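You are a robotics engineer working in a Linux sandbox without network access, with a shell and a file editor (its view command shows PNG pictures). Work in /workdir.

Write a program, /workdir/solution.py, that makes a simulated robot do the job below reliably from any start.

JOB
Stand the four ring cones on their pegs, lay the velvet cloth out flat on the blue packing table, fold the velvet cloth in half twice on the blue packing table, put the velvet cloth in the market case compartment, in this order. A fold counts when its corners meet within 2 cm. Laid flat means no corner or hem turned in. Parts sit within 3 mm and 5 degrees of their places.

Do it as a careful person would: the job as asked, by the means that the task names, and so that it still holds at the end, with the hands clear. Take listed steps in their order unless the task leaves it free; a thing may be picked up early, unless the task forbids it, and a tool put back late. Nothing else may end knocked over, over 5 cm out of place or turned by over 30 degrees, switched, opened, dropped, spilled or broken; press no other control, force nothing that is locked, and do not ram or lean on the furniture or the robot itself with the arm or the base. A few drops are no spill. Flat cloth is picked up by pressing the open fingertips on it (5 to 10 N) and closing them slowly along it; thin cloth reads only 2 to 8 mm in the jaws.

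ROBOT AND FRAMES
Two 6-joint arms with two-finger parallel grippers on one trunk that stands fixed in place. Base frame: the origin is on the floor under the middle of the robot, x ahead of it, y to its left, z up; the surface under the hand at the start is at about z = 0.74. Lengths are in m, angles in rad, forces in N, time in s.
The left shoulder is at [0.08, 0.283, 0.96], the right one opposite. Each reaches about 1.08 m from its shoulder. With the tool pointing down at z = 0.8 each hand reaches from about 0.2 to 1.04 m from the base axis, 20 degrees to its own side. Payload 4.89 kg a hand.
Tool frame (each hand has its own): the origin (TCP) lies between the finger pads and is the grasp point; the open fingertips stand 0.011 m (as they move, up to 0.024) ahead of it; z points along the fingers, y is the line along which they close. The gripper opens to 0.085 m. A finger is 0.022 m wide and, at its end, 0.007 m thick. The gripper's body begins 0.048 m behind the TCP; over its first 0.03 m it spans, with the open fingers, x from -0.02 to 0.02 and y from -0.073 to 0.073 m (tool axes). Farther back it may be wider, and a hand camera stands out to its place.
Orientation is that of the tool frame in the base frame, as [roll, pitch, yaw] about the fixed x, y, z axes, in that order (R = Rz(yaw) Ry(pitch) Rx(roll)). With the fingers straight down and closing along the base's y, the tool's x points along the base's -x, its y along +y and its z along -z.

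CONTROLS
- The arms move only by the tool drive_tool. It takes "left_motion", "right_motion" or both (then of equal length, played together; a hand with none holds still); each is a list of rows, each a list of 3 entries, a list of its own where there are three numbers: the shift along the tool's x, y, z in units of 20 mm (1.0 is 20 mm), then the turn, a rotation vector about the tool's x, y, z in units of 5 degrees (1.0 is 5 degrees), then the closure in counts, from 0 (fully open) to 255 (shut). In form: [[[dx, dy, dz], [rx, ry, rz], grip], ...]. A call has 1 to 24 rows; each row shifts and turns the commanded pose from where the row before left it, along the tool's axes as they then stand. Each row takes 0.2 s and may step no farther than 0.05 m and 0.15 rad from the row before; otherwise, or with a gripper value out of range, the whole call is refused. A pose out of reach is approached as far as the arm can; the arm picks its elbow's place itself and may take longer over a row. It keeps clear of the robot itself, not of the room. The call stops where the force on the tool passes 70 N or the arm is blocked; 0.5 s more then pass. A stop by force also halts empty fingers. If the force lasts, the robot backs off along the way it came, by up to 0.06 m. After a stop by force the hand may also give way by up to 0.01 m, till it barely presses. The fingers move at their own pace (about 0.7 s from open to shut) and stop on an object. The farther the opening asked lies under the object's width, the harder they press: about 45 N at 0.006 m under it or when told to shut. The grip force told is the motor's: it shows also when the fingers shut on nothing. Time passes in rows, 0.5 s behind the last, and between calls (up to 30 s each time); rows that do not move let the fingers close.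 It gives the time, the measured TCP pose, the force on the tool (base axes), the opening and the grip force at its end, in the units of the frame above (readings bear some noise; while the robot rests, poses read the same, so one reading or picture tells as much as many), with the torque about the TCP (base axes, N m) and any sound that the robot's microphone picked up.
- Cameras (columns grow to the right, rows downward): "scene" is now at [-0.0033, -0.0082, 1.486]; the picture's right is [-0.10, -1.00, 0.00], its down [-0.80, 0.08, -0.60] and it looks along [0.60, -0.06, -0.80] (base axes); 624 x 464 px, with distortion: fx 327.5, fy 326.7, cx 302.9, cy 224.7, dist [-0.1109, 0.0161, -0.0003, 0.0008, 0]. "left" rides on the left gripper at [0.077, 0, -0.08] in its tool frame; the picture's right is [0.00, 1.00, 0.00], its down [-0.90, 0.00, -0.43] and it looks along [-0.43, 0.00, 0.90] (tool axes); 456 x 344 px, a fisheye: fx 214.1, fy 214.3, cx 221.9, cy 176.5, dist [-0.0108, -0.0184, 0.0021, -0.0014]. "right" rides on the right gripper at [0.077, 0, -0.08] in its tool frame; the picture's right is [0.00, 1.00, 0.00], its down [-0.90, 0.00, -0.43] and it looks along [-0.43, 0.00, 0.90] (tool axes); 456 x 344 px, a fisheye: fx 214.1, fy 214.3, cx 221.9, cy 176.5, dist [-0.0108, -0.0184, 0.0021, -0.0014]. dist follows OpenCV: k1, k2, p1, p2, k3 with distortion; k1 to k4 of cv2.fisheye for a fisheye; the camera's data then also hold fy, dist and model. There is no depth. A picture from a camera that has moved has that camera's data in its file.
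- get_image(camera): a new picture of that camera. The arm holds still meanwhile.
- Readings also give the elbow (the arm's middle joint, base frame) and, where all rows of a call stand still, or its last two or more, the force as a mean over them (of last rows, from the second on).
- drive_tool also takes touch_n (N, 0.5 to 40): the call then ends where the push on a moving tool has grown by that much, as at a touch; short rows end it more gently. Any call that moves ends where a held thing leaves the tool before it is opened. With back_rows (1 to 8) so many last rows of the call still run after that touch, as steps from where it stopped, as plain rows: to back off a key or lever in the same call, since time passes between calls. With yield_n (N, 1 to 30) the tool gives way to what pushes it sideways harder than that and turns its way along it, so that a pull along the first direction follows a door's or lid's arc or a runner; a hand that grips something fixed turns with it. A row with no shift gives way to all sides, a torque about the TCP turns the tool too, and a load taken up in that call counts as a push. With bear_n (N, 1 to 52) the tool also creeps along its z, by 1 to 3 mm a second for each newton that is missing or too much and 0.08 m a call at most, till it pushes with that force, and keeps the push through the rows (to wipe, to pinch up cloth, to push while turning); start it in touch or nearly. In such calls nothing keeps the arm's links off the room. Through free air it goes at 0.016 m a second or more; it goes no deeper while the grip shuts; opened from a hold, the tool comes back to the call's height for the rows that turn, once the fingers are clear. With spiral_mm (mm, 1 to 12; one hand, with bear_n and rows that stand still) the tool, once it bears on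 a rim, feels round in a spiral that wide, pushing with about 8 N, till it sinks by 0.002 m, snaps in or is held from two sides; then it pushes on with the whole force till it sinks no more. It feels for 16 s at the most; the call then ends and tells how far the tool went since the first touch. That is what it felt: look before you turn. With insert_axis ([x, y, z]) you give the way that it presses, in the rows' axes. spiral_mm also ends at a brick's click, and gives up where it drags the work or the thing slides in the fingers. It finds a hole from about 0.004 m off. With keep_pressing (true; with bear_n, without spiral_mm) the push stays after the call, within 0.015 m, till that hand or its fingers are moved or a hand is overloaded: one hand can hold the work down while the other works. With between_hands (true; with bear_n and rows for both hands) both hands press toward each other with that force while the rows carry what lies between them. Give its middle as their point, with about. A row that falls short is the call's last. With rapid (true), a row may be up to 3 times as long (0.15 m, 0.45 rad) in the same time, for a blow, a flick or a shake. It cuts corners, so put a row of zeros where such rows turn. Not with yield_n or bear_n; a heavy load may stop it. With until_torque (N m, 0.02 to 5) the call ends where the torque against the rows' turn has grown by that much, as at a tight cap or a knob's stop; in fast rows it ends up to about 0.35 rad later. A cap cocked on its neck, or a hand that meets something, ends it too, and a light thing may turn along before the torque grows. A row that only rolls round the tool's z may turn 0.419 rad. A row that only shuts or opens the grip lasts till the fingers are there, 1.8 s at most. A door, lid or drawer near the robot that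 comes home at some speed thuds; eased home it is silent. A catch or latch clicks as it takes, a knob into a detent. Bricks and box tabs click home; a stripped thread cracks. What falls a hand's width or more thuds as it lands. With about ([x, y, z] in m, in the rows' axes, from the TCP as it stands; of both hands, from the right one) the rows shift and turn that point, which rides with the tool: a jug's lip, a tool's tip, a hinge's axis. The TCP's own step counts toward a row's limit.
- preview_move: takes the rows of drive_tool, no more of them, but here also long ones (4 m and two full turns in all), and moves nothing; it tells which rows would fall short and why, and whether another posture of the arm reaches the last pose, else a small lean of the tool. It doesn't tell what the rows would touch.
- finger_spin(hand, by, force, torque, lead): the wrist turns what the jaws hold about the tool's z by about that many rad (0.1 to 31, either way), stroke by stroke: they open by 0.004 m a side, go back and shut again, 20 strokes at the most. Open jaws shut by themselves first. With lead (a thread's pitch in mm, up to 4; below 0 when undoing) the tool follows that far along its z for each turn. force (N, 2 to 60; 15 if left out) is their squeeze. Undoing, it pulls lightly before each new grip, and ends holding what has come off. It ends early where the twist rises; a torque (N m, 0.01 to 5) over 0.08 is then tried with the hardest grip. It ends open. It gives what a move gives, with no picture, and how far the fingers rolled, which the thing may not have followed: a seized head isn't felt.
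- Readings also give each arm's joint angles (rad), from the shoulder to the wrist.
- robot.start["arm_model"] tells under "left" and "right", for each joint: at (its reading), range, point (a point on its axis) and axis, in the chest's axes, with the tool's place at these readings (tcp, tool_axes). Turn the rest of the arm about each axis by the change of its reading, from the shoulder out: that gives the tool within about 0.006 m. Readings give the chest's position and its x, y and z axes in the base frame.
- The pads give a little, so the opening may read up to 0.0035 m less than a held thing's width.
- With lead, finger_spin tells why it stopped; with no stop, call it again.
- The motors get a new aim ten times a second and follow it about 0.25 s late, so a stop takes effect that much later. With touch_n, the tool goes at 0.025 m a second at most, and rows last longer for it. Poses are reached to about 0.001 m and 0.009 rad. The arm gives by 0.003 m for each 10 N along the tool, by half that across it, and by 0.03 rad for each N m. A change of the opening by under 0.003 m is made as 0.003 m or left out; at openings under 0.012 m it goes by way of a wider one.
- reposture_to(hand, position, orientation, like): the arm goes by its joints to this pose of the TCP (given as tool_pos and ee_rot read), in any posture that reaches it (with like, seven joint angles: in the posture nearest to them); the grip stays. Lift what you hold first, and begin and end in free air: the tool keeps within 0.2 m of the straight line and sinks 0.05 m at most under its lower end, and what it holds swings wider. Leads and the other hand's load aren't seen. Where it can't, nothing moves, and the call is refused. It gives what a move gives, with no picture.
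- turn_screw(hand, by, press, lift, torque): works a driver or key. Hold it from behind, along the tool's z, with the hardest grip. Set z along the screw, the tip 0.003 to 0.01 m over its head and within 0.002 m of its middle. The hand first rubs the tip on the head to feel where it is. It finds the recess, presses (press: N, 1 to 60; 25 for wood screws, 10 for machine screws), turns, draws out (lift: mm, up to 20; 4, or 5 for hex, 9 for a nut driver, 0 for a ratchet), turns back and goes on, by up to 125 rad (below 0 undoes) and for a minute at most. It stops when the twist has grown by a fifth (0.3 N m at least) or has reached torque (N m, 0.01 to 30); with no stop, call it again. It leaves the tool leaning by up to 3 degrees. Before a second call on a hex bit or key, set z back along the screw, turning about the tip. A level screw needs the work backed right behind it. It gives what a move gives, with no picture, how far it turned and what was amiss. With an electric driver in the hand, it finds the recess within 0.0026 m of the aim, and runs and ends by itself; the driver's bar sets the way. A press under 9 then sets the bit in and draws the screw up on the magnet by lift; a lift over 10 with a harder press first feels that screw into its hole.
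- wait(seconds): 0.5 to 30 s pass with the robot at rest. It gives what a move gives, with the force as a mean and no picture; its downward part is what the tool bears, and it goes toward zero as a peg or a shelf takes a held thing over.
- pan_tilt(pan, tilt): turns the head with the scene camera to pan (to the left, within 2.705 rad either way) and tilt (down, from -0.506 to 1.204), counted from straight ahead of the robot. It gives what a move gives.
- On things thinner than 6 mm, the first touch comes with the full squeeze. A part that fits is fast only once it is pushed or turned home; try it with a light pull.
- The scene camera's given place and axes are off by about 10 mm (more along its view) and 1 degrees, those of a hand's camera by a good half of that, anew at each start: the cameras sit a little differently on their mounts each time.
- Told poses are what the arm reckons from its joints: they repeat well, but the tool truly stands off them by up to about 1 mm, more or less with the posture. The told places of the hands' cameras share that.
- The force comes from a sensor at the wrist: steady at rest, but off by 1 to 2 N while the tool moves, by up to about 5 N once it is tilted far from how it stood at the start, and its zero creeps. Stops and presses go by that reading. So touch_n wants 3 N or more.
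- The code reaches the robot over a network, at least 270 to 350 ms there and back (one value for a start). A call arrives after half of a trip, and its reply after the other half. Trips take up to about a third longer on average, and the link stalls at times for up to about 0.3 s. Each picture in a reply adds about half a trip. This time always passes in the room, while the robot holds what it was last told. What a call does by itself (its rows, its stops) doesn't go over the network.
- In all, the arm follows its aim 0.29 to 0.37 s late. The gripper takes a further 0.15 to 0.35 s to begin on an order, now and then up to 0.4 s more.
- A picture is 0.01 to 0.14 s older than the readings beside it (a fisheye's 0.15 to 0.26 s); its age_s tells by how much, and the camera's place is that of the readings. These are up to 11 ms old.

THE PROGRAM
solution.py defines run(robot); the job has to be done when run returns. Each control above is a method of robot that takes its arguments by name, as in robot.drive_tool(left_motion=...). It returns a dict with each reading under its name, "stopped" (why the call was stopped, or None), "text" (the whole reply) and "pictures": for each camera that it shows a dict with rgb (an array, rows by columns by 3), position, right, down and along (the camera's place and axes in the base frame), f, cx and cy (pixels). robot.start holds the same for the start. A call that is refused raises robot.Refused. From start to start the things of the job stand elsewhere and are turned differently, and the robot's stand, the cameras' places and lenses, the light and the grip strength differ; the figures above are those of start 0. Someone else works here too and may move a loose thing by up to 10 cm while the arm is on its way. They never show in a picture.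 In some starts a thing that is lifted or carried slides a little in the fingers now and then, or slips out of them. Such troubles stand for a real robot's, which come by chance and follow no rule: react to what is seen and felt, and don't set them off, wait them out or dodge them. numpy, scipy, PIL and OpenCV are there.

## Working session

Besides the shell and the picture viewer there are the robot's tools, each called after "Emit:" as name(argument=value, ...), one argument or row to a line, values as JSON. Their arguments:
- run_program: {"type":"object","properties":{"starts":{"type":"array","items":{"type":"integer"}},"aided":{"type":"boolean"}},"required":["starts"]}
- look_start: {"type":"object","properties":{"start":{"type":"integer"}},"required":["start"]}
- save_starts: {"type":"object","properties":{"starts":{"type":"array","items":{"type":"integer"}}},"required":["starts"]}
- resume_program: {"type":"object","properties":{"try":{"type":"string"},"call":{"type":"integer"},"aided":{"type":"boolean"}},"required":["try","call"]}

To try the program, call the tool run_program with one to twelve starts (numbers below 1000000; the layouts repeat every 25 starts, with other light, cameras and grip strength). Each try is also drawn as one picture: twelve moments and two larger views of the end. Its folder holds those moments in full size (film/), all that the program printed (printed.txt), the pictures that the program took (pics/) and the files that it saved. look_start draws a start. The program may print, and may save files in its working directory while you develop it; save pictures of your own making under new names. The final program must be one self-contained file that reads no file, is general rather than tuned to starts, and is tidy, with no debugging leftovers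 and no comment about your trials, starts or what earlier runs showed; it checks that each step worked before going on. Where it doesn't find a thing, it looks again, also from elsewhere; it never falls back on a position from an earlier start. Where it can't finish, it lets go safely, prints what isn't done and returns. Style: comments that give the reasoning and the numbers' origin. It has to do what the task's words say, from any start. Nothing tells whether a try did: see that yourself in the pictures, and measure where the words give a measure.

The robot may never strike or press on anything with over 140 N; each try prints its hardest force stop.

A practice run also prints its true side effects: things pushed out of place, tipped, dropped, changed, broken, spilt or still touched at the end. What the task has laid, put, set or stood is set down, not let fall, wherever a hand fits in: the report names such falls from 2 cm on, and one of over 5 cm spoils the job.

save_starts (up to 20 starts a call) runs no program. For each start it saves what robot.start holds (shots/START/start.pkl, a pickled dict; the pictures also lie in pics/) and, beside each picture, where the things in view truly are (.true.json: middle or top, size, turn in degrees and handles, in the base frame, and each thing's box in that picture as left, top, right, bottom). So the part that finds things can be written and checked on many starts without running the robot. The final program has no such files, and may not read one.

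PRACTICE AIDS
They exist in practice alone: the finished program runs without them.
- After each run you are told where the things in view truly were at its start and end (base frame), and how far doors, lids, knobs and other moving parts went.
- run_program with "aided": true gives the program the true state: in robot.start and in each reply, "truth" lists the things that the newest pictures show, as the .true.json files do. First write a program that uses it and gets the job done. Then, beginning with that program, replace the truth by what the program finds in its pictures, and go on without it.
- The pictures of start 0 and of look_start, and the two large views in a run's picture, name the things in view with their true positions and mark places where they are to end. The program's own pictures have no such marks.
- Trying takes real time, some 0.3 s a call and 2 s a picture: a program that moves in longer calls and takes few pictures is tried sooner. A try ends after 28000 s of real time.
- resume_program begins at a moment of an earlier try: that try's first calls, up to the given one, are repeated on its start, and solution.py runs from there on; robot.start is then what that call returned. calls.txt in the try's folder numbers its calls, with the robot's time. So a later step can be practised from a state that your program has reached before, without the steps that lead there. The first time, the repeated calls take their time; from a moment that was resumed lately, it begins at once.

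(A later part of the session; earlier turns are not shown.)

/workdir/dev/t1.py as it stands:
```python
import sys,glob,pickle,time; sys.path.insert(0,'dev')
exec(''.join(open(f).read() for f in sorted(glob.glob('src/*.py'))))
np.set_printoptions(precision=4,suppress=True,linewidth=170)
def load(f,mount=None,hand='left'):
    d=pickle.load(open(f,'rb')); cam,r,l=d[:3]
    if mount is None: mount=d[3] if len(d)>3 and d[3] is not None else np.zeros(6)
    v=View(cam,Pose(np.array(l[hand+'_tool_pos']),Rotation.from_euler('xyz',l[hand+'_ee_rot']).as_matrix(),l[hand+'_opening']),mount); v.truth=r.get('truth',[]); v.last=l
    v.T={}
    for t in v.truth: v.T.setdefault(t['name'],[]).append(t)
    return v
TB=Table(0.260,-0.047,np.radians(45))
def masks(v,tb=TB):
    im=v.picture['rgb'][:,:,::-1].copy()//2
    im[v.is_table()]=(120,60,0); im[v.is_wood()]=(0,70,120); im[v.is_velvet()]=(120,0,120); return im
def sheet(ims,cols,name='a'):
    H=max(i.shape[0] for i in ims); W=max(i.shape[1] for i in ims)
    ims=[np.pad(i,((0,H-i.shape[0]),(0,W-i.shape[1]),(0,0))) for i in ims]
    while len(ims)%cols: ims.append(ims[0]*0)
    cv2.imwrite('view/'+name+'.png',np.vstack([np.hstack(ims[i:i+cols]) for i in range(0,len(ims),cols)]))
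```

View /workdir/runs/072_start118/film.png

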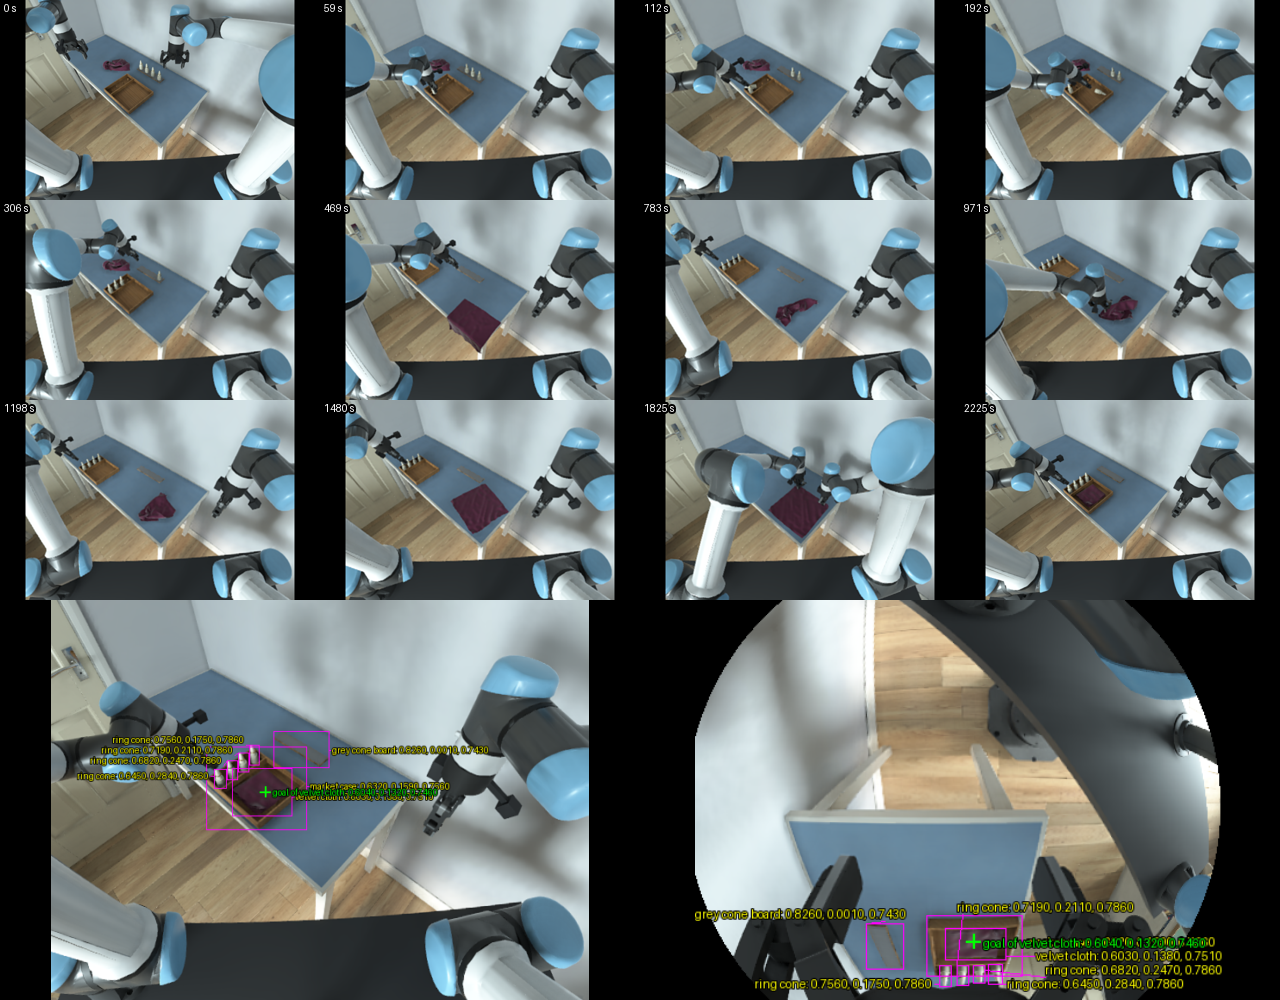

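```bash
cd /workdir; sed -n 1,330p src/d_cloth.py
```

```text
class ClothMoves:
    """The ways of handling the cloth that its steps are made of."""
    PRESS, STEADY = 7, 4           # within the 5 to 10 N that pick up cloth; enough to drag it
    LAYER = 0.003                  # height that each layer adds
    EMPTY = 0.0012                 # jaws that read less hold nothing; two layers read 0.0024
    FIRM = 10                      # a full squeeze reads 20 N or more, a stalled one 2 to 9
    FLAT_AT = (0.162, -0.168)      # middle of the laid-out cloth, 15 and 20 mm inside the edges

    def __init__(self, bench):
        self.bench, self.arms, self.table = bench, bench.arms, bench.table
        self.seen = None
        self.folds = 0             # how many folds have been begun on the flat cloth

    def expect(self, x, y):
        """Say round which place on the table the next look should search first."""
        self.seen = Cloth(self.table.point(x + np.array([-1, 1, 1, -1, -1]) * 0.1, y + np.array([-1, -1, 1, 1, -1]) * 0.1))

    def find(self, aside=0.0):
        """The cloth's whole outline: from above its last place, else from farther off."""
        z = TOP + self.LAYER * (3 if self.folds == 2 else 1)
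        if self.seen is not None and in_case(self.bench.case, self.seen.middle):
            z += WALL
        for wide in ((0.55, 0.0), (0.2, 0.0), (0.55, -0.2), (0.75, 0.0), (0.2, -0.2)):
            for near in (True, False):
                if near and self.seen is None:
                    continue
                place = (*wide, 0.42)
                if near:
                    x, y = self.table.local(self.seen.points).T
                    place = ((x.min() + x.max()) / 2 + aside, y.max(), 0.33)
                view = self.bench.look_from_front(*place)
                self.seen, whole = find_cloth(view, self.table, z)
                if whole and (near or wide[0] == 0.2):
                    return self.seen
        raise Unfinished("the cloth wasn't found")

    def make_sure(self, cloth, near):
        if not cloth.agrees_with(self.bench.picture(), near):
            raise Mishap("the cloth is no longer where it was")

    def handy(self, p, yaw):
        """Of the two upright attitudes that close across `yaw`, the one easier on the left wrist."""
        plane = azimuth("left", Pose(p, down(yaw)))
        return yaw if abs(wrap(yaw - plane)) < np.pi / 2 else yaw + np.pi

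    def press(self, hands, force):
        """Let the hands creep down till each of them bears on the cloth."""
        for _ in range(5):
            self.arms.hold(hands, rows=6, bear_n=force)
            if min(self.arms.force(hand)[2] for hand in hands) > 0.7 * force:
                return
        raise Mishap("the fingertips didn't meet the cloth")

    def squeeze(self, hands, layers):
        """Shut the jaws firmly. They give their full squeeze only where they first touch at under
        6 mm, so they are brought there first. Cloth that gives way between them is reported as lost,
        so only the openings count: returns the least and the greatest."""
        arms, weak, ready = self.arms, hands, min(0.0057, 0.0023 * layers)
        for _ in range(3):
            with suppress(Slip):
                arms.play({hand: [(np.zeros(3), np.zeros(3), ready if hand in weak else SHUT)] for hand in hands})
            with suppress(Slip):
                arms.hold(hands, SHUT)
            weak = [hand for hand in hands if arms.now[hand + "_finger_force"] < self.FIRM]
            if not weak:
                break
        openings = [arms.opening(hand) for hand in hands]
        return min(openings), max(openings)

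    def reach_of_cloth(self):
        """How far the cloth reaches on either side of each hand, along the line of its jaws."""
        steps, reaches = np.arange(0.07, 0.18, 0.001), []
        for hand in HANDS:
            view, pose = self.bench.picture(hand), self.arms.pose(hand)
            lines = at_height(pose.p, TOP) + np.array([steps, -steps])[..., None] * pose.R[:, 1]
            reaches += list(steps[0] + 0.001 * view.at(view.is_velvet(), lines).sum(1))
        return np.array(reaches)

    def pinch(self, cloth, poses, rows, one_ridge=False):
        """Press the hands on the cloth and close them. Quick fingers would pull it askew."""
        arms, hands = self.arms, list(poses)
        self.bench.travel(**{hand: raised(pose, 0.06) for hand, pose in poses.items()})
        self.make_sure(cloth, poses["left"].p)
        arms.move({hand: [raised(pose, 0.004)] for hand, pose in poses.items()}, step=0.02, touch_n=self.PRESS)
        self.press(hands, self.PRESS)
        before = self.reach_of_cloth() if one_ridge else None
        arms.hold(hands, 0.011, rows=rows, bear_n=self.PRESS)
        least, most = self.squeeze(hands, 2)
        # One ridge puts two layers in the jaws and draws each side in by 17 mm; a pleat adds 10 or more.
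        if least < self.EMPTY or one_ridge and (most > 0.006 or np.max(before - self.reach_of_cloth()) > 0.026):
            arms.hold(hands, poses["left"].width, rows=rows, bear_n=self.STEADY)    # this spreads it again
            raise Mishap("a hand has no cloth, or too much of it")

    def pair(self):
        """The middle between the hands, and the way from the right hand to the left."""
        left, right = (self.arms.pose(hand).p for hand in HANDS)
        return (left + right) / 2, at_height(left - right, 0)

    def carry(self, across, way, **options):
        """Lead the hands' middle through the points of `way`, as one body whose line from the right
        hand to the left lies along `across`."""
        middle, span = self.pair()
        spin = wrap(heading_of(across) - heading_of(span))
        shares = np.linspace(0, 1, 2 + int(abs(spin) / 0.1))[1:]
        stages = [(middle + share * (way[0] - middle), turn(UP * spin * share)) for share in shares]
        stages += [(p, turn(UP * spin)) for p in way[1:]]
        poses = {hand: self.arms.pose(hand) for hand in HANDS}
        self.arms.move({hand: [Pose(p + Q @ (pose.p - middle), Q @ pose.R) for p, Q in stages]
                        for hand, pose in poses.items()}, **options)

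    def drag(self, cloth, grip, axis, spin, way):
        """Press the open left hand on the cloth at `grip`, with its fingertips in line with `axis`.
        Slide the cloth through the points of `way`, turning it by `spin` on the first leg. Velvet
        slides more easily on the table than on itself, so folds stay as they are. Jaws that aren't
        at their stop may close a little under the push, and raise a ruck. Returns the turn."""
        arms = self.arms
        yaw = self.handy(grip, heading_of(axis) - np.pi / 2 + spin / 2) - spin / 2
        start = Pose(at_height(grip, TOP + 2 * self.LAYER + TIP_OPEN), down(yaw), OPEN)
        self.bench.travel(left=raised(start, 0.06))
        self.make_sure(cloth, grip + 0.07 * np.cross(UP, axis))
        arms.move({"left": [start]}, step=0.015, touch_n=self.STEADY)
        self.press(["left"], self.STEADY)
        z = arms.pose("left").p[2]
        with suppress(Slip):
            arms.move({"left": [Pose(at_height(p, z), down(yaw + spin)) for p in way]}, step=0.012, bear_n=self.STEADY)
        here = arms.pose("left")
        arms.lift(["left"], 0.05, step=0.02)
        turned = turn(UP * (heading_of(-here.R[:, 0]) - yaw))
        self.seen = Cloth((cloth.points - grip) @ turned.T + at_height(here.p, grip[2]))
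        return turned

    def trail(self, hands):
        """Lift what the hands hold till it hangs free, and lay it down lengthwise near the robot.
        Hanging by one corner the cloth is 0.41 long, so from z = 1.23 it clears the cones."""
        arms, table = self.arms, self.table
        poses = {hand: arms.pose(hand) for hand in hands}
        middle = np.mean([pose.p for pose in poses.values()], axis=0)
        slant = 0.055 * (len(hands) == 1)
        way = [table.point(0.14 + side * slant, y, z)
               for side, y, z in ((-1, -0.31, 1.23), (-1, -0.31, 1.12), (-0.6, -0.27, 0.97), (1, -0.05, 0.775))]
        way.insert(0, at_height(middle + 0.25 * (way[0] - middle), 1.15))
        arms.move({hand: [leaning(hand, p + at_height(pose.p - middle, 0), attitude(hand, pose)[2]) for p in way]
                   for hand, pose in poses.items()}, step=0.03)
        self.expect(0.14, -0.12)

    def set_down(self):
        """Lay down what a hand still holds instead of letting it fall, and get the hands clear."""
        arms = self.arms
        for _ in range(4):         # a loss from the fingers stops the next call as well
            holding = [hand for hand in HANDS if arms.width[hand] == SHUT and self.EMPTY < arms.opening(hand) < 0.02]
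            try:
                if holding:
                    for hand in set(HANDS) - set(holding):
                        self.bench.park(hand)
                    self.trail(holding)
                break
            except Mishap:
                continue
        self.bench.free_hands()


class Spreading(ClothMoves):
    """Step two: the cloth laid out flat.

    That is done in the table's near corner, the only part that both hands reach well. The case and
    the cones' board are slid aside for it."""
    # The case begins this far along the table while the heap, just beyond it, is picked up; and
    # this far, clear of the folded cloth at the front edge, from then on.
    CASE_FIRST, CASE_LATER = 0.29, 0.645
    # At a corner both fingertips just land on the cloth, so that they take no other layer with it.
    CORNER_INSIDE, CORNER_WIDTH = 0.022, 0.046
    TURNED_IN = 0.014              # a corner that is turned in stays 21 mm or more behind

    def __init__(self, bench):
        super().__init__(bench)
        self.board_home = None
        self.strokes = 0

    def flatten(self, cloth):
        """Make one move toward a flat cloth, unless it is flat. Returns whether it was."""
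        table = self.table
        points, outward, short = cloth.shortfalls()
        # A corner that only stands up shows from its own side. It gets a few strokes, no more.
        if 0 < self.strokes < 5 and short.max() < self.TURNED_IN:
            cloth = self.find(aside=0.22)
            points, outward, short = cloth.shortfalls()
        worst = np.argmax(short)
        x, y = table.local(cloth.points).T
        if y.max() > RIM / 2 and np.ptp(x[y < y.min() + 0.07]) > 0.25:
            self.draw_on()
        elif y.max() > RIM / 2 or x.min() < -RIM / 2:
            way = -table.y if y.max() > RIM / 2 else table.x
            self.shift(cloth, way, np.clip(CLOTH_SIDE + 0.025 - np.ptp(cloth.points @ way), 0.025, 0.08))
        elif cloth.area < 0.85 * CLOTH_SIDE ** 2 or (self.strokes >= 5 and short[worst] > self.TURNED_IN):
            self.open_up(cloth)
        elif self.strokes == 0:
            # Pinching has creased the front corners, and a curl of 45 degrees hardly shows from above.
            for side in (1, -1):
                front = np.argmax(points @ (side * table.x + table.y))
                self.smooth(cloth, points[front], outward[front], short[front])
            self.strokes = 1
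        elif short[worst] > self.TURNED_IN:
            self.strokes += 1
            if self.strokes == 3 and table.local(points[worst])[0] < 0.07:
                # What no stroke reaches is tucked under. It is slid out over the table's end, whose
                # edge hooks it open on the way back.
                self.shift(cloth, -table.x, table.local(points[worst])[0] + RIM + 0.05)
            else:
                self.smooth(cloth, points[worst], outward[worst], short[worst])
        else:
            return True
        return False

    def shift(self, cloth, way, by):
        """Slide the unfolded cloth by its leading part, since pushing would ruck it."""
        spots = [p for p in cloth.points - 0.05 * cloth.outward if cloth.depth(p) > 0.03] or [cloth.middle]
        grip = max(spots, key=lambda p: min(p @ way, cloth.middle @ way + 0.06) - abs(np.cross(p - cloth.middle, way)[2]))
        self.drag(cloth, grip, np.cross(UP, way), 0.0, [grip + by * way])

    def smooth(self, cloth, point, outward, short):
        """Stroke outward so as to turn back what is turned in. The finger gets under the flap, which
        reaches twice as far in as its crease, and rises with it: a push at the flap's root would only
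        slide the whole cloth. Pressing alone leaves the crease in the velvet, so the fingers then
        raise a low ridge, which bends it the other way, and undo it."""
        width, crease = 0.035, max(short, 0.021)
        # For that the finger has to end on the flap's last 10 mm. Where they lie is known across the
        # stroke, from the outline's tip, but only roughly along it, so the strokes take turns.
        near = cloth.points[np.linalg.norm(cloth.points - point, axis=1) < crease + 0.02] - point
        side, end = np.cross(UP, outward), (0.011, 0.009, 0.015)[self.strokes % 3]
        if len(near):
            tip = near[near @ outward > np.max(near @ outward) - 0.002].mean(0)
            point = point + np.clip(tip @ side, -0.01, 0.01) * side
        R = down(self.handy(point, heading_of(outward) + np.pi / 2))
        way = [fingertips_at(point - (inside + width / 2) * outward + z * UP, R, width)
               for inside, z in ((2 * crease + 0.02, self.LAYER), (crease + 0.02, self.LAYER), (crease + 0.01, 0.011),
                                 (end, 0.011))]
        self.bench.travel(left=raised(way[0], 0.03))
        self.arms.move({"left": way}, step=0.008)
        self.press(["left"], 5)
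        for opening in (0.021, width):
            self.arms.hold(["left"], opening, rows=4, bear_n=5)
        self.arms.lift(["left"], 0.04, step=0.02)

    def rated_corners(self, cloth):
        """The outline's corners, each with the doubt that it is a free corner of the cloth. A bump of
        the heap looks like one too, but moves against the table when seen from elsewhere."""
        other = self.find(aside=0.2 if self.table.local(cloth.middle)[0] < 0.45 else -0.2)
        rated = []
        for corner in cloth.corners():
            near = cloth.points[np.linalg.norm(cloth.points - corner.point, axis=1) < 0.02]
            moved = np.mean([abs(other.depth(point)) for point in near])
            # Velvet shows every slope as a change of sheen, so a flat corner is even in colour.
            side = np.cross(UP, corner.inward)
            patch = np.array([corner.point + inside * corner.inward + share * (inside - 0.006) * side
                              for inside in np.arange(0.009, 0.026, 0.002) for share in np.linspace(-0.7, 0.7, 7)])
            uneven = min(seen.view.at(seen.view.bright, patch).std() for seen in (cloth, other))
            rated.append((abs(corner.angle - np.pi / 2) + min(1.0, moved / 0.009) ** 2 + uneven, corner))
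        return sorted(rated, key=lambda item: item[0])

    def corner_pinch(self, hand, corner, obstacles):
        """The best pose for pinching a corner, or None. The hand leans only about the line of its
        jaws, so that both fingertips press; closing along the corner's diagonal is the cleanest."""
        spot = at_height(corner.point + self.CORNER_INSIDE * corner.inward, TOP)
        options = []
        for yaw in np.radians(np.arange(0, 360, 6)):
            for lean in np.arange(0, 0.7, 0.02):
                pose = fingertips_at(spot, down(yaw, lean), self.CORNER_WIDTH)
                if reaches(hand, pose) and reaches(hand, raised(pose, 0.06)):
                    room = min(clearance(raised(pose, up), obstacles) for up in (0.002, 0.05))
                    if room > -0.003 and self.bench.off_the_wall(hand, pose):
                        turned = abs(wrap(yaw - azimuth(hand, pose)))
                        options.append((40 * min(room, 0.015) + 0.3 * abs(pose.R[:, 1] @ corner.inward)
                                        - lean - 0.1 * turned, pose))
                    break
        return max(options, key=lambda option: option[0])[1] if options else None

    def open_up(self, cloth):
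        """Drape the cloth by two corners that share a hem. If none show, trail it by one corner:
        it then lies like a kite, with the opposite corner as its tail and the other two hidden.
        Draped by its tip and by a hem 80 mm from the tail, a kite frees two neighbouring corners."""
        bench = self.bench
        self.strokes = 0
        if self.table.local(cloth.middle)[0] > bench.near_wall():
            moved = bench.slide_case(self.CASE_FIRST)
        else:
            moved = self.make_room()
        if moved:
            cloth = self.find()
        rated, (width, length) = self.rated_corners(cloth), cloth.size()
        if length > 0.34 and width < 0.24:
            tip, hems = cloth.kite(0.08)
            pairs, longest = [(tip, hem) for hem in hems], 0.32
        else:
            options = [(doubt + other_doubt - 2 * span, (one, other))
                       for (doubt, one), (other_doubt, other) in itertools.combinations(rated, 2)
                       for span in [np.linalg.norm(one.point - other.point)] if 0.15 < span < CLOTH_SIDE + 0.015]
            pairs = [pair for doubt, pair in sorted(options, key=lambda option: option[0]) if doubt < 1.0]
            longest = CLOTH_SIDE - 0.04
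        obstacles = bench.obstacles(bench.seated_cones())
        for pair in pairs:
            corners = sorted(pair, key=lambda corner: -corner.point @ level(1.2))   # the arms don't cross
            left = self.corner_pinch("left", corners[0], obstacles)
            right = left and self.corner_pinch("right", corners[1], np.vstack([obstacles, hand_balls(left)]))
            if right:
                self.pinch(cloth, {"left": left, "right": right}, 4)
                return self.drape(cloth, corners, longest)
        return self.fetch(cloth, [corner for _, corner in rated])

    def fetch(self, cloth, corners):
        """Trail the cloth to the near corner of the table by the first of `corners` within reach."""
        obstacles = self.bench.obstacles(self.bench.seated_cones())
        for corner in corners:
            pose = self.corner_pinch("left", corner, obstacles)
            if pose:
                self.pinch(cloth, {"left": pose}, 4)
                return self.set_down()
        raise Mishap("no corner of the cloth is within reach")

    def drape(self, cloth, corners, longest):
        """Lift the cloth by the two pinches, stretch it, and lay it down toward the front. If they
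        hold a whole hem, they let go beyond the table's edge, where the corners fall open."""
        bench, arms, table = self.bench, self.arms, self.table
        middle, span = self.pair()
        yaws = {hand: attitude(hand, arms.pose(hand))[2] for hand in HANDS}
        # Once the cloth hangs, each corner is turned as it would lie in the flat cloth: with its
        # diagonal 45 degrees off the hem, to the side where the rest of the cloth lay.
        by_corners = longest < CLOTH_SIDE
        body = np.sign(np.cross(span, cloth.middle - middle)[2]) * np.pi / 4
```

```bash
cd /workdir; sed -n 330,640p src/d_cloth.py; cat src/z_run.py
```

```text
        body = np.sign(np.cross(span, cloth.middle - middle)[2]) * np.pi / 4
        twists = {"left": wrap(heading_of(-span) - body - heading_of(corners[0].inward)),
                  "right": wrap(heading_of(span) + body - heading_of(corners[1].inward))}

        def held(p, across, spread, twisted=by_corners):
            swing = wrap(heading_of(across) - heading_of(span))
            return [leaning(hand, p + side * spread / 2 * unit(across), yaws[hand] + swing + twisted * twists[hand])
                    for hand, side in zip(HANDS, (1, -1))]

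        def lead(pairs, **options):
            return arms.move(dict(zip(HANDS, zip(*pairs))), **options)

        start = min(np.linalg.norm(span), longest - 0.055)       # each pinch takes up some of the hem
        x = min(self.FLAT_AT[0] + 0.09 * (not by_corners), bench.near_wall() - 0.165)
        over = table.point(x, -0.28, 1.13)           # the hanging cloth clears the cones
        toward = at_height(over - middle, 0)
        rise = [at_height(middle + min(1.0, drawn / np.linalg.norm(toward)) * toward, z)
                for drawn, z in ((0.012, 0.83), (0.07, 0.98), (0.17, 1.12))]
        lead([held(p, span, start, by_corners and p is rise[-1]) for p in rise], step=0.03)
        lead([held(over, table.x, start)], step=0.03)
        lead([held(over, table.x, longest)], step=0.002, touch_n=6)
        spread = np.linalg.norm(self.pair()[1])
        way = [(-0.3, 1.03), (-0.22, 0.985)]
        if by_corners and spread > 0.205:
            way += [(-0.1, 0.89), (0.0, 0.8), (0.045, 0.772)]
        else:
            way += [(-0.12, 0.87), (-0.04, 0.775)]
        lead([held(table.point(x, y, z), table.x, spread) for y, z in way], step=0.03)
        for hand in HANDS:
            arms.hold([hand], 0.05)
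            arms.lift([hand], 0.1, step=0.03)
            # Two thirds of an open cloth lie on the table now. A doubled one would slide off the edge.
            if hand == "left" and way[-1][0] > 0:
                lying = find_cloth(bench.look_from_front(x + 0.14, 0.0, 0.33), table, TOP)[0]
                if lying is None or lying.area < 0.45 * CLOTH_SIDE ** 2:
                    raise Mishap("the cloth didn't hang open")
        bench.park("right")
        self.expect(x, -0.1)

    def make_room(self):
        """Slide the case and the board clear of the cloth's places. Returns whether either moved."""
        bench = self.bench
        moved = bench.slide_case(self.CASE_LATER)
        board = bench.find_board()
        if board is None:
            return moved
        ends = np.meshgrid(np.linspace(-1, 1, 26) * BOARD_LENGTH / 2, np.array([-1, 1]) * BOARD_WIDTH / 2)
        x, y = self.table.local(board.point(*ends)).reshape(-1, 2).T
        # Clear of the folded strip that is slid along the front edge, and of the laid-out cloth.
        back = max(0.0, y.max() + CLOTH_SIDE - 0.012)
        beside = y - back > self.FLAT_AT[1] - CLOTH_SIDE / 2 - 0.01
        along = max(0.0, self.FLAT_AT[0] + CLOTH_SIDE / 2 + 0.025 - x[beside].min(initial=1.0))
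        if back < 0.006 and along < 0.012:
            return moved
        self.board_home = self.board_home or board
        bench.slide_board(board, along * self.table.x - back * self.table.y)
        return True

    def draw_on(self):
        """Two shut hands press on the rear corners and draw the hanging part onto the table."""
        bench, arms, table = self.bench, self.arms, self.table
        self.make_room()
        cloth = self.find()
        left, right = (cloth.points[np.argmax(cloth.points @ (side * table.x - table.y))] for side in (1, -1))
        across = unit(left - right)
        inward = 0.02 * np.cross(UP, across)
        heading = heading_of(across)
        poses = {"left": fingertips_at(left - 0.03 * across + inward, down(heading - np.pi / 2), SHUT),
                 "right": fingertips_at(right + 0.03 * across + inward, down(heading), SHUT)}
        bench.travel(**{hand: raised(pose, 0.04) for hand, pose in poses.items()})
        self.make_sure(cloth, left)
        arms.move({hand: [raised(pose, 0.002)] for hand, pose in poses.items()}, step=0.015)
        self.press(HANDS, self.STEADY)
        # What is missing of the rear hem's length hangs over the table's end.
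        hidden = np.clip(CLOTH_SIDE - np.linalg.norm(left - right), 0.0, 0.04)
        goal = table.point(self.FLAT_AT[0] + hidden / 2, self.FLAT_AT[1] - CLOTH_SIDE / 2 + 0.02, self.pair()[0][2])
        self.carry(table.x, [goal], step=0.012, bear_n=self.STEADY)
        arms.lift(HANDS, 0.05, step=0.02)
        bench.park("right")


class ClothWork(Spreading):
    """Steps two to four. Each round looks at the cloth and does what its outline calls for.

    The table's front edge serves twice: cloth that is drawn on over it comes to lie straight, and
    cloth that juts out over it can be taken by its faces, with all its layers and without a crease."""
    # Nearer than this along the front edge, a level left hand would bring its wrist into the trunk.
    EDGE_X = 0.5
    BITE_Y = RIM + 0.0025          # the fingertips stay just clear of the table's edge
    # By the number of folds: the outline's length, and the greatest width and length that it can
    # have while the corners meet. Corners 2 cm apart add 1 cm across a crease and 2 cm along it.
    FOLDED = {1: (0.301, 0.166, 0.319), 2: (0.153, 0.161, 0.161)}
    # Two layers read 2.2 mm or more in the jaws and four 3.5; with one fewer it is 1.5 and 3.2.
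    LEAST_OPENING = {2: 0.0021, 4: 0.0034}

    def __init__(self, bench):
        super().__init__(bench)
        self.case_home = bench.near_wall()
        self.open_side = None      # the way in which the hems of the first fold face
        self.misses = 0            # grips in a row at the edge that have left out a layer

    def run(self):
        for _ in range(40):
            try:
                if self.advance(self.find()):
                    return
            except Mishap as mishap:
                print("cloth, trying again:", mishap)
                self.set_down()
        raise Unfinished("the cloth didn't come to lie as it should")

    def advance(self, cloth):
        """Check what has been done so far and take the next step. Returns whether none was left."""
        while self.folds and not self.is_folded(cloth):
            self.folds -= 1
        bench, case = self.bench, self.bench.case
        # How far each point of the outline lies beyond the compartment's walls, taken at their outer faces.
        x, y = case.local(cloth.points).T
        beyond = np.max([-CASE_LENGTH / 2 - x, x - DIVIDER_X - WALL / 2, np.abs(y) - CASE_WIDTH / 2], axis=0)
        if self.folds == 2 and beyond.max() < 0:
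            return not self.tidy()
        if self.folds == 2 and beyond.max() < 0.035:
            self.drag(cloth, cloth.middle, case.x, 0.0, [case.point(COMPARTMENT_X, 0.0)])
        elif in_case(bench.case, cloth.points).sum() > 100:
            self.fetch(cloth, sorted(cloth.corners(), key=lambda corner: in_case(bench.case, corner.point)))
        elif self.folds == 2:
            self.stow(cloth)
        elif self.folds == 1:
            self.second_fold(cloth)
        elif self.flatten(cloth):
            self.first_fold(cloth)
        return False

    def is_folded(self, cloth):
        # In the case, shade and the rounder lie of its creases add up to 7 mm to the outline.
        width, length = np.array(cloth.size()) - 0.007 * in_case(self.bench.case, cloth.middle)
        _, widest, longest = self.FOLDED[self.folds]
        # Up to 35 mm of its length may hang over the table's edge, out of sight.
        return width < widest and length < longest and cloth.area > CLOTH_SIDE / 2 * (CLOTH_SIDE / self.folds - 0.04)

    def first_fold(self, cloth):
        """Lift the cloth along its middle line, so that the halves hang together; then hang it
        beyond the table's front edge and draw it back on."""
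        arms, table = self.arms, self.table
        a, b, c, d = cloth.hems(table.y)
        left, right = (a + d) / 2, (b + c) / 2
        across = unit(left - right)
        # A narrow pinch, 30 mm inside the hems, raises a single ridge.
        self.pinch(cloth, {"left": fingertips_at(left - 0.03 * across, down(heading_of(-across)), 0.044),
                           "right": fingertips_at(right + 0.03 * across, down(heading_of(across)), 0.044)}, 6, True)
        self.folds, self.open_side = 1, table.y
        middle, span = self.pair()
        self.carry(span, [middle + 0.03 * UP, middle + 0.155 * UP], step=0.02)
        x = table.local(middle)[0]
        self.carry(table.x, [table.point(x, y, z) for y, z in ((0.04, 0.915), (0.04, 0.785), (0.0, 0.775), (-0.18, 0.772))],
                   step=0.02)
        # The finger that follows brushes the pinched ridge down.
        arms.hold(HANDS, 0.04)
        self.carry(table.x, [table.point(x, -0.21, z) for z in (0.782, 0.85)], step=0.02)
        self.bench.park("right")

    def edgewise(self, frame, x, y, z, pitch, width=None):
        """The hand with its fingertips at a place in `frame`, pointing to the rear and `pitch`
        degrees down, and its jaws one above the other."""
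        rear = frame.heading - np.pi / 2
        R = down(frame.heading, np.radians(90 - pitch), rear)
        return Pose(frame.point(x, y, TOP + z) - TIP_SHUT * R[:, 2], R, width)

    def bring_to_edge(self, cloth, end, side, jut, inside):
        """Slide the folded cloth till its edge that faces `end` juts out over the table's front edge,
        with EDGE_X lying `inside` its edge that faces `side`. Returns a frame at the place for the
        fingertips, square to the cloth, and where in that frame the cloth's middle lies."""
        table, half = self.table, self.FOLDED[self.folds][0] / 2
        goal = table.point(self.EDGE_X + (CLOTH_SIDE / 4 - inside) * np.sign(np.cross(end, side)[2]),
                           RIM + jut + 0.006 * self.misses - half)
        for slack in (1, 1, 1.5, 2, 2):
            # What juts out droops, so the cloth is located by its other end.
            a, b, c, d = cloth.hems(end)
            axis = unit(a + b - c - d)
            middle = (c + d) / 2 + half * axis
            spin = wrap(heading_of(table.y) - heading_of(axis))
            if np.all(np.abs([spin, *(table.local(goal) - table.local(middle))]) < slack * np.array([0.07, 0.008, 0.004])):
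                bite = Frame(*table.point(self.EDGE_X, self.BITE_Y)[:2], table.heading - spin)
                return bite, bite.local(middle)
            # It is turned first, where its corners clear the case and stay on the table.
            room = table.point(min(table.local(middle)[0], self.EDGE_X - 0.03), min(table.local(goal)[1], -0.115))
            turned = self.drag(cloth, middle, axis, spin, [room, goal] if abs(spin) > 0.2 else [goal])
            self.open_side, end = turned @ self.open_side, turned @ axis
            cloth = self.find()
        raise Mishap("the cloth didn't slide to the table's edge")

    def take_at_edge(self, bite, layers):
        """Close the level left hand on what juts out over the front edge. The jaws go round the
        drooping cloth, and come up to its own level as they close."""
        arms = self.arms
        width, z = 0.034 + layers * self.LAYER, layers * 0.0012 - 0.005
        self.bench.travel(left=self.edgewise(bite, 0, 0.02, 0.1, 70, width))
        self.make_sure(self.seen, bite.point(0, -0.09))
        arms.move({"left": [self.edgewise(bite, 0, 0.04, z, 5)]}, step=0.03)
        arms.move({"left": [self.edgewise(bite, 0, 0, z, 5)]}, step=0.01, touch_n=5)
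        with suppress(Slip):
            arms.move({"left": [raised(arms.pose("left"), 0.004)._replace(width=0.014)]}, rows=4)
        if self.squeeze(["left"], layers)[0] < self.LEAST_OPENING[layers]:
            self.leave_edge(bite, "the jaws missed a layer at the edge")

    def leave_edge(self, bite, why):
        """Give up a grip that lacks a layer. The next one bites deeper; if the third fails too, that
        layer isn't where the fold should have left it, and the cloth has to be spread anew."""
        here = self.arms.pose("left")
        with suppress(Slip):
            self.arms.hold(["left"], 0.04, rows=3)
        self.arms.move({"left": [drawn_back(here, 0.04), self.edgewise(bite, 0, 0.02, 0.1, 70)]}, step=0.02)
        self.misses = (self.misses + 1) % 3
        self.folds *= self.misses > 0
        raise Mishap(why)

    def second_fold(self, cloth):
        """Turn the folded cloth so that one end juts out, and carry that end over to the other. The
        first fold leaves its upper layer a little short at the end that is far from the robot. That
        end is the one to lift, since its upper layer then takes the shorter, inner way round."""
        arms = self.arms
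        bite, (_, crease) = self.bring_to_edge(cloth, np.cross(self.open_side, UP), self.open_side, 0.021, 0.058)
        self.take_at_edge(bite, 2)
        self.folds = 2
        ahead = 0.011              # the cloth bends this far ahead of the fingertips
        radius = -crease - ahead

        def held(y, z, most):       # the hand leans back as far as it can reach, up to `most`
            for pitch in range(int(most), 0, -1):
                pose = drawn_back(self.edgewise(bite, 0, crease + y, self.LAYER + z, pitch), ahead)
                if reaches("left", pose):
                    return pose
            raise Mishap("the fold is out of reach")

        # On the way up the end is kept slack and turned upright early; a taut one would pull the
        # lower half along. It comes down in a straight line, so that the upper half is drawn out
        # over the lower one. From a round arc its sides would land first, and too far in.
        up = [held((radius ** 1.35 - z ** 1.35) ** (1 / 1.35), z, min(90, 5 + 85 * z / 0.05))
              for z in np.r_[np.linspace(0.008, radius - 0.008, 12), radius - 0.003, radius]]
        bends = [(0.0, radius), (-0.03, radius - 0.013), (-radius - 0.006, 0.008)]
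        over = [held(y, z, 90 + min(45, np.degrees(np.arctan2(-y, z))))
                for y, z in np.vstack([np.linspace(*bends[:2], 5)[1:], np.linspace(*bends[1:], 15)[1:]])]
        passed = [raised(arms.pose("left"), 0.002)]
        for way in (up, over):
            arms.move({"left": way}, step=0.02)
            passed += way
            if arms.opening("left") < self.LEAST_OPENING[2]:
                arms.move({"left": passed[::-1]}, step=0.02)
                self.leave_edge(bite, "a layer slid from the jaws")
        self.misses = 0
        # As the hand leaves to the rear, its upper finger brushes the end down.
        arms.hold(["left"], 0.024, rows=2)
        y = crease - radius - 0.04
        arms.move({"left": [self.edgewise(bite, 0, y, 0.013, 95)]}, step=0.008)
        arms.move({"left": [self.edgewise(bite, 0, y, 0.08, 90)]}, step=0.02)
        self.expect(self.EDGE_X, crease - CLOTH_SIDE / 4)

    def stow(self, cloth):
        """Take the folded cloth by its open side, near the four corners, and lay it into the
        compartment the same way up. The second fold then keeps the unheld side from flopping."""
        bench, arms = self.bench, self.arms
        bite, (aside, middle) = self.bring_to_edge(cloth, self.open_side, np.cross(UP, self.open_side), 0.024, 0.042)
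        bench.find_case_again()
        self.take_at_edge(bite, 4)
        self.misses = 0
        radius = 0.067 - middle    # from the fingertips to where the far edge rolls
        obstacles = bench.obstacles(bench.seated_cones())

        def arc(frame, x, y, z, degrees):
            """The jaws stay as level as the case's wall allows. Tilted ones would shift the layers
            against each other, by the angle times the layers' distance."""
            angle = np.radians(degrees)
            for pitch in range(5, 90):
                pose = self.edgewise(frame, x, y + radius * np.cos(angle), z + radius * np.sin(angle), pitch, 0.02)
                if frame is bite or clearance(pose, obstacles) > 0.003:
                    break
            return pose._replace(width=None)

        # From 0.18 m the far edge hangs 25 mm above the case's walls. The cloth goes a little toward
        # the divider, to leave room for the fingers that pull the case.
        x = COMPARTMENT_X + 0.008 - aside
        arms.move({"left": [arc(bite, 0, -radius, 0.005, degrees) for degrees in range(5, 91, 5)]
                   + [arc(bite, 0, -radius, 0.06, 90)]}, step=0.015)
        arms.move({"left": [arc(bench.case, x, -0.083, z, 90) for z in (0.06, 0.01)]}, step=0.02)
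        # The far edge lands first and is drawn along by 15 mm, which keeps the layers taut.
        arms.move({"left": [arc(bench.case, x, -0.083 + 0.015 * (90 - degrees) / 70, 0.01, degrees)
                            for degrees in range(85, 9, -5)]}, step=0.012)
        arms.hold(["left"], 0.02, rows=2)
        here = arms.pose("left")
        arms.move({"left": [drawn_back(here, 0.03), raised(drawn_back(here, 0.04), 0.05)]}, step=0.01)
        bench.find_case_again()
        self.expect(*self.table.local(bench.case.point(COMPARTMENT_X, 0.0)))

    def tidy(self):
        """Slide the board and the case back to where they were. Returns whether either moved."""
        bench = self.bench
        board = self.board_home and bench.find_board()
        moved = bool(board) and np.linalg.norm(self.board_home.origin - board.origin) > 0.01
        if moved:
            bench.slide_board(board, self.board_home.origin - board.origin)
        moved = bench.slide_case(self.case_home) or moved
        self.expect(*self.table.local(bench.case.point(COMPARTMENT_X, 0.0)))
        return moved


def run(robot):
    bench, cloth = Bench(robot), None
    try:
        bench.set_up()
        ConeWork(bench).run()
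        cloth = ClothWork(bench)
        cloth.run()
        ConeWork(bench).run()       # the cones have ridden along with the case: check them once more
        print("The cones are on their pegs, and the cloth lies folded twice in the compartment.")
    except (Unfinished, Mishap) as trouble:
        steps = ["cones on their pegs", "cloth laid flat", "cloth folded twice", "cloth in the compartment"]
        done = 0 if cloth is None else 1 + min(cloth.folds, 2)
        print(f"Stopped, because {trouble}. Not done or not confirmed:", "; ".join(steps[done:]))
    bench.free_hands()
```

```bash
cd /workdir; grep -n -i "force\|stop" runs/072_start118/calls.txt | head -20; head -5 runs/072_start118/calls.txt | cut -c1-400; ls runs/072_start118/pics | wc -l
```

```text
1 2.3 s drive_tool
2 7.1 s drive_tool
3 7.5 s get_image
4 9.7 s drive_tool
5 10.1 s get_image
390
```

```bash
cd /workdir; cat dev/t26.py; cat dev/build.sh; ls runs/072_start118/pics | tail -60 | tr '\n' ' '
```

```text
# contact sheet of the flat, once-folded, twice-folded and stowed cloth of each try (from its own pictures)
import sys,json,os; sys.path.insert(0,'dev')
from t1 import *
rows=[]
for d in sys.argv[1:]:
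    found={}
    for f in sorted(glob.glob('runs/'+d+'/pics/*_left.png'))[12:]:
        c=json.load(open(f[:-3]+'json')); c['rgb']=cv2.imread(f)[:,:,::-1]
        if c['along'][2]>-0.97 or c['position'][2]<0.93: continue
        A=np.column_stack([c[k] for k in ('right','down','along')]); M=np.array([[0,1,0],[-0.9026,0,-0.4305],[-0.4305,0,0.9026]]).T; R=A@M.T
        v=View(c,Pose(np.array(c['position'])-R@CAMERA_AT,R,OPEN),np.zeros(6))
        ch=TB.chart(0.001,TOP+0.003,0.03,0.9); o=ch.largest(v.at(v.is_velvet()&v.shows(TB,-0.03),ch.points)>0.5,5,5)
        if o is None: continue
        fr,l,w=ch.rectangle(o); fill=cv2.contourArea(o)*1e-6/(l*w)
        wood=v.at(v.is_wood(),fr.point(np.array([-1,1,0,0])*(l/2+0.015),np.array([0,0,-1,1])*(w/2+0.015))).mean()
        k='flat' if w>0.28 and l<0.33 else 'one' if 0.27<l<0.33 and 0.135<w<0.18 and fill>0.88 else ('case' if wood>0.7 else 'two') if l<0.18 and w>0.13 and fill>0.85 else None
        if k and not (k in('one','two') and k in found and 0): found[k]=(v,fr,l,w,fill,os.path.basename(f)[:3])
    row=[]
    for k,h in (('flat',0.17),('one',0.17),('two',0.1),('case',0.13)):
        if k not in found: row.append(np.zeros((240,240,3),np.uint8)); continue
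        v,fr,l,w,fill,n=found[k]; ch=Chart(Frame(*fr.origin[:2],TB.heading),(-h,h-1e-9),(-h,h-1e-9),h/120,TOP+0.003)
        px=v.pixels(ch.points[::-1]).astype(np.float32); im=cv2.remap(v.picture['rgb'][:,:,::-1].copy(),px[...,0],px[...,1],cv2.INTER_CUBIC)[:240,:240]
        im=(255*(im/255.)**0.7).astype(np.uint8); cv2.putText(im,'%s %s %dx%d %.2f'%(d[9:],n,l*1000,w*1000,fill),(2,11),0,0.42,(0,255,255),1); row.append(im)
    rows+=row
sheet(rows,8)
#!/bin/bash
# build.sh [extra files]: dev build with harness; build.sh final: clean build
cd /workdir
if [ "$1" = final ]; then cat src/*.py > solution.py; else cat src/*.py dev/harness.py "$@" > solution.py; fi
python3 -m py_compile solution.py && echo built
785_left.json 785_left.png 795_left.json 795_left.png 812_left.json 812_left.png 821_left.json 821_left.png 823_left.json 823_left.png 830_left.json 830_left.png 832_left.json 832_left.png 839_left.json 839_left.png 841_left.json 841_left.png 844_left.json 844_left.png 848_left.json 848_left.png 849_right.json 849_right.png 853_left.json 853_left.png 854_right.json 854_right.png 863_left.json 863_left.png 867_left.json 867_left.png 875_left.json 875_left.png 877_left.json 877_left.png 889_left.json 889_left.png 892_left.json 892_left.png 899_left.json 899_left.png 901_left.json 901_left.png 903_left.json 903_left.png 920_left.json 920_left.png 922_left.json 922_left.png 924_left.json 924_left.png 931_left.json 931_left.png 933_left.json 933_left.png 935_left.json 935_left.png 937_left.json 937_left.png 
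```

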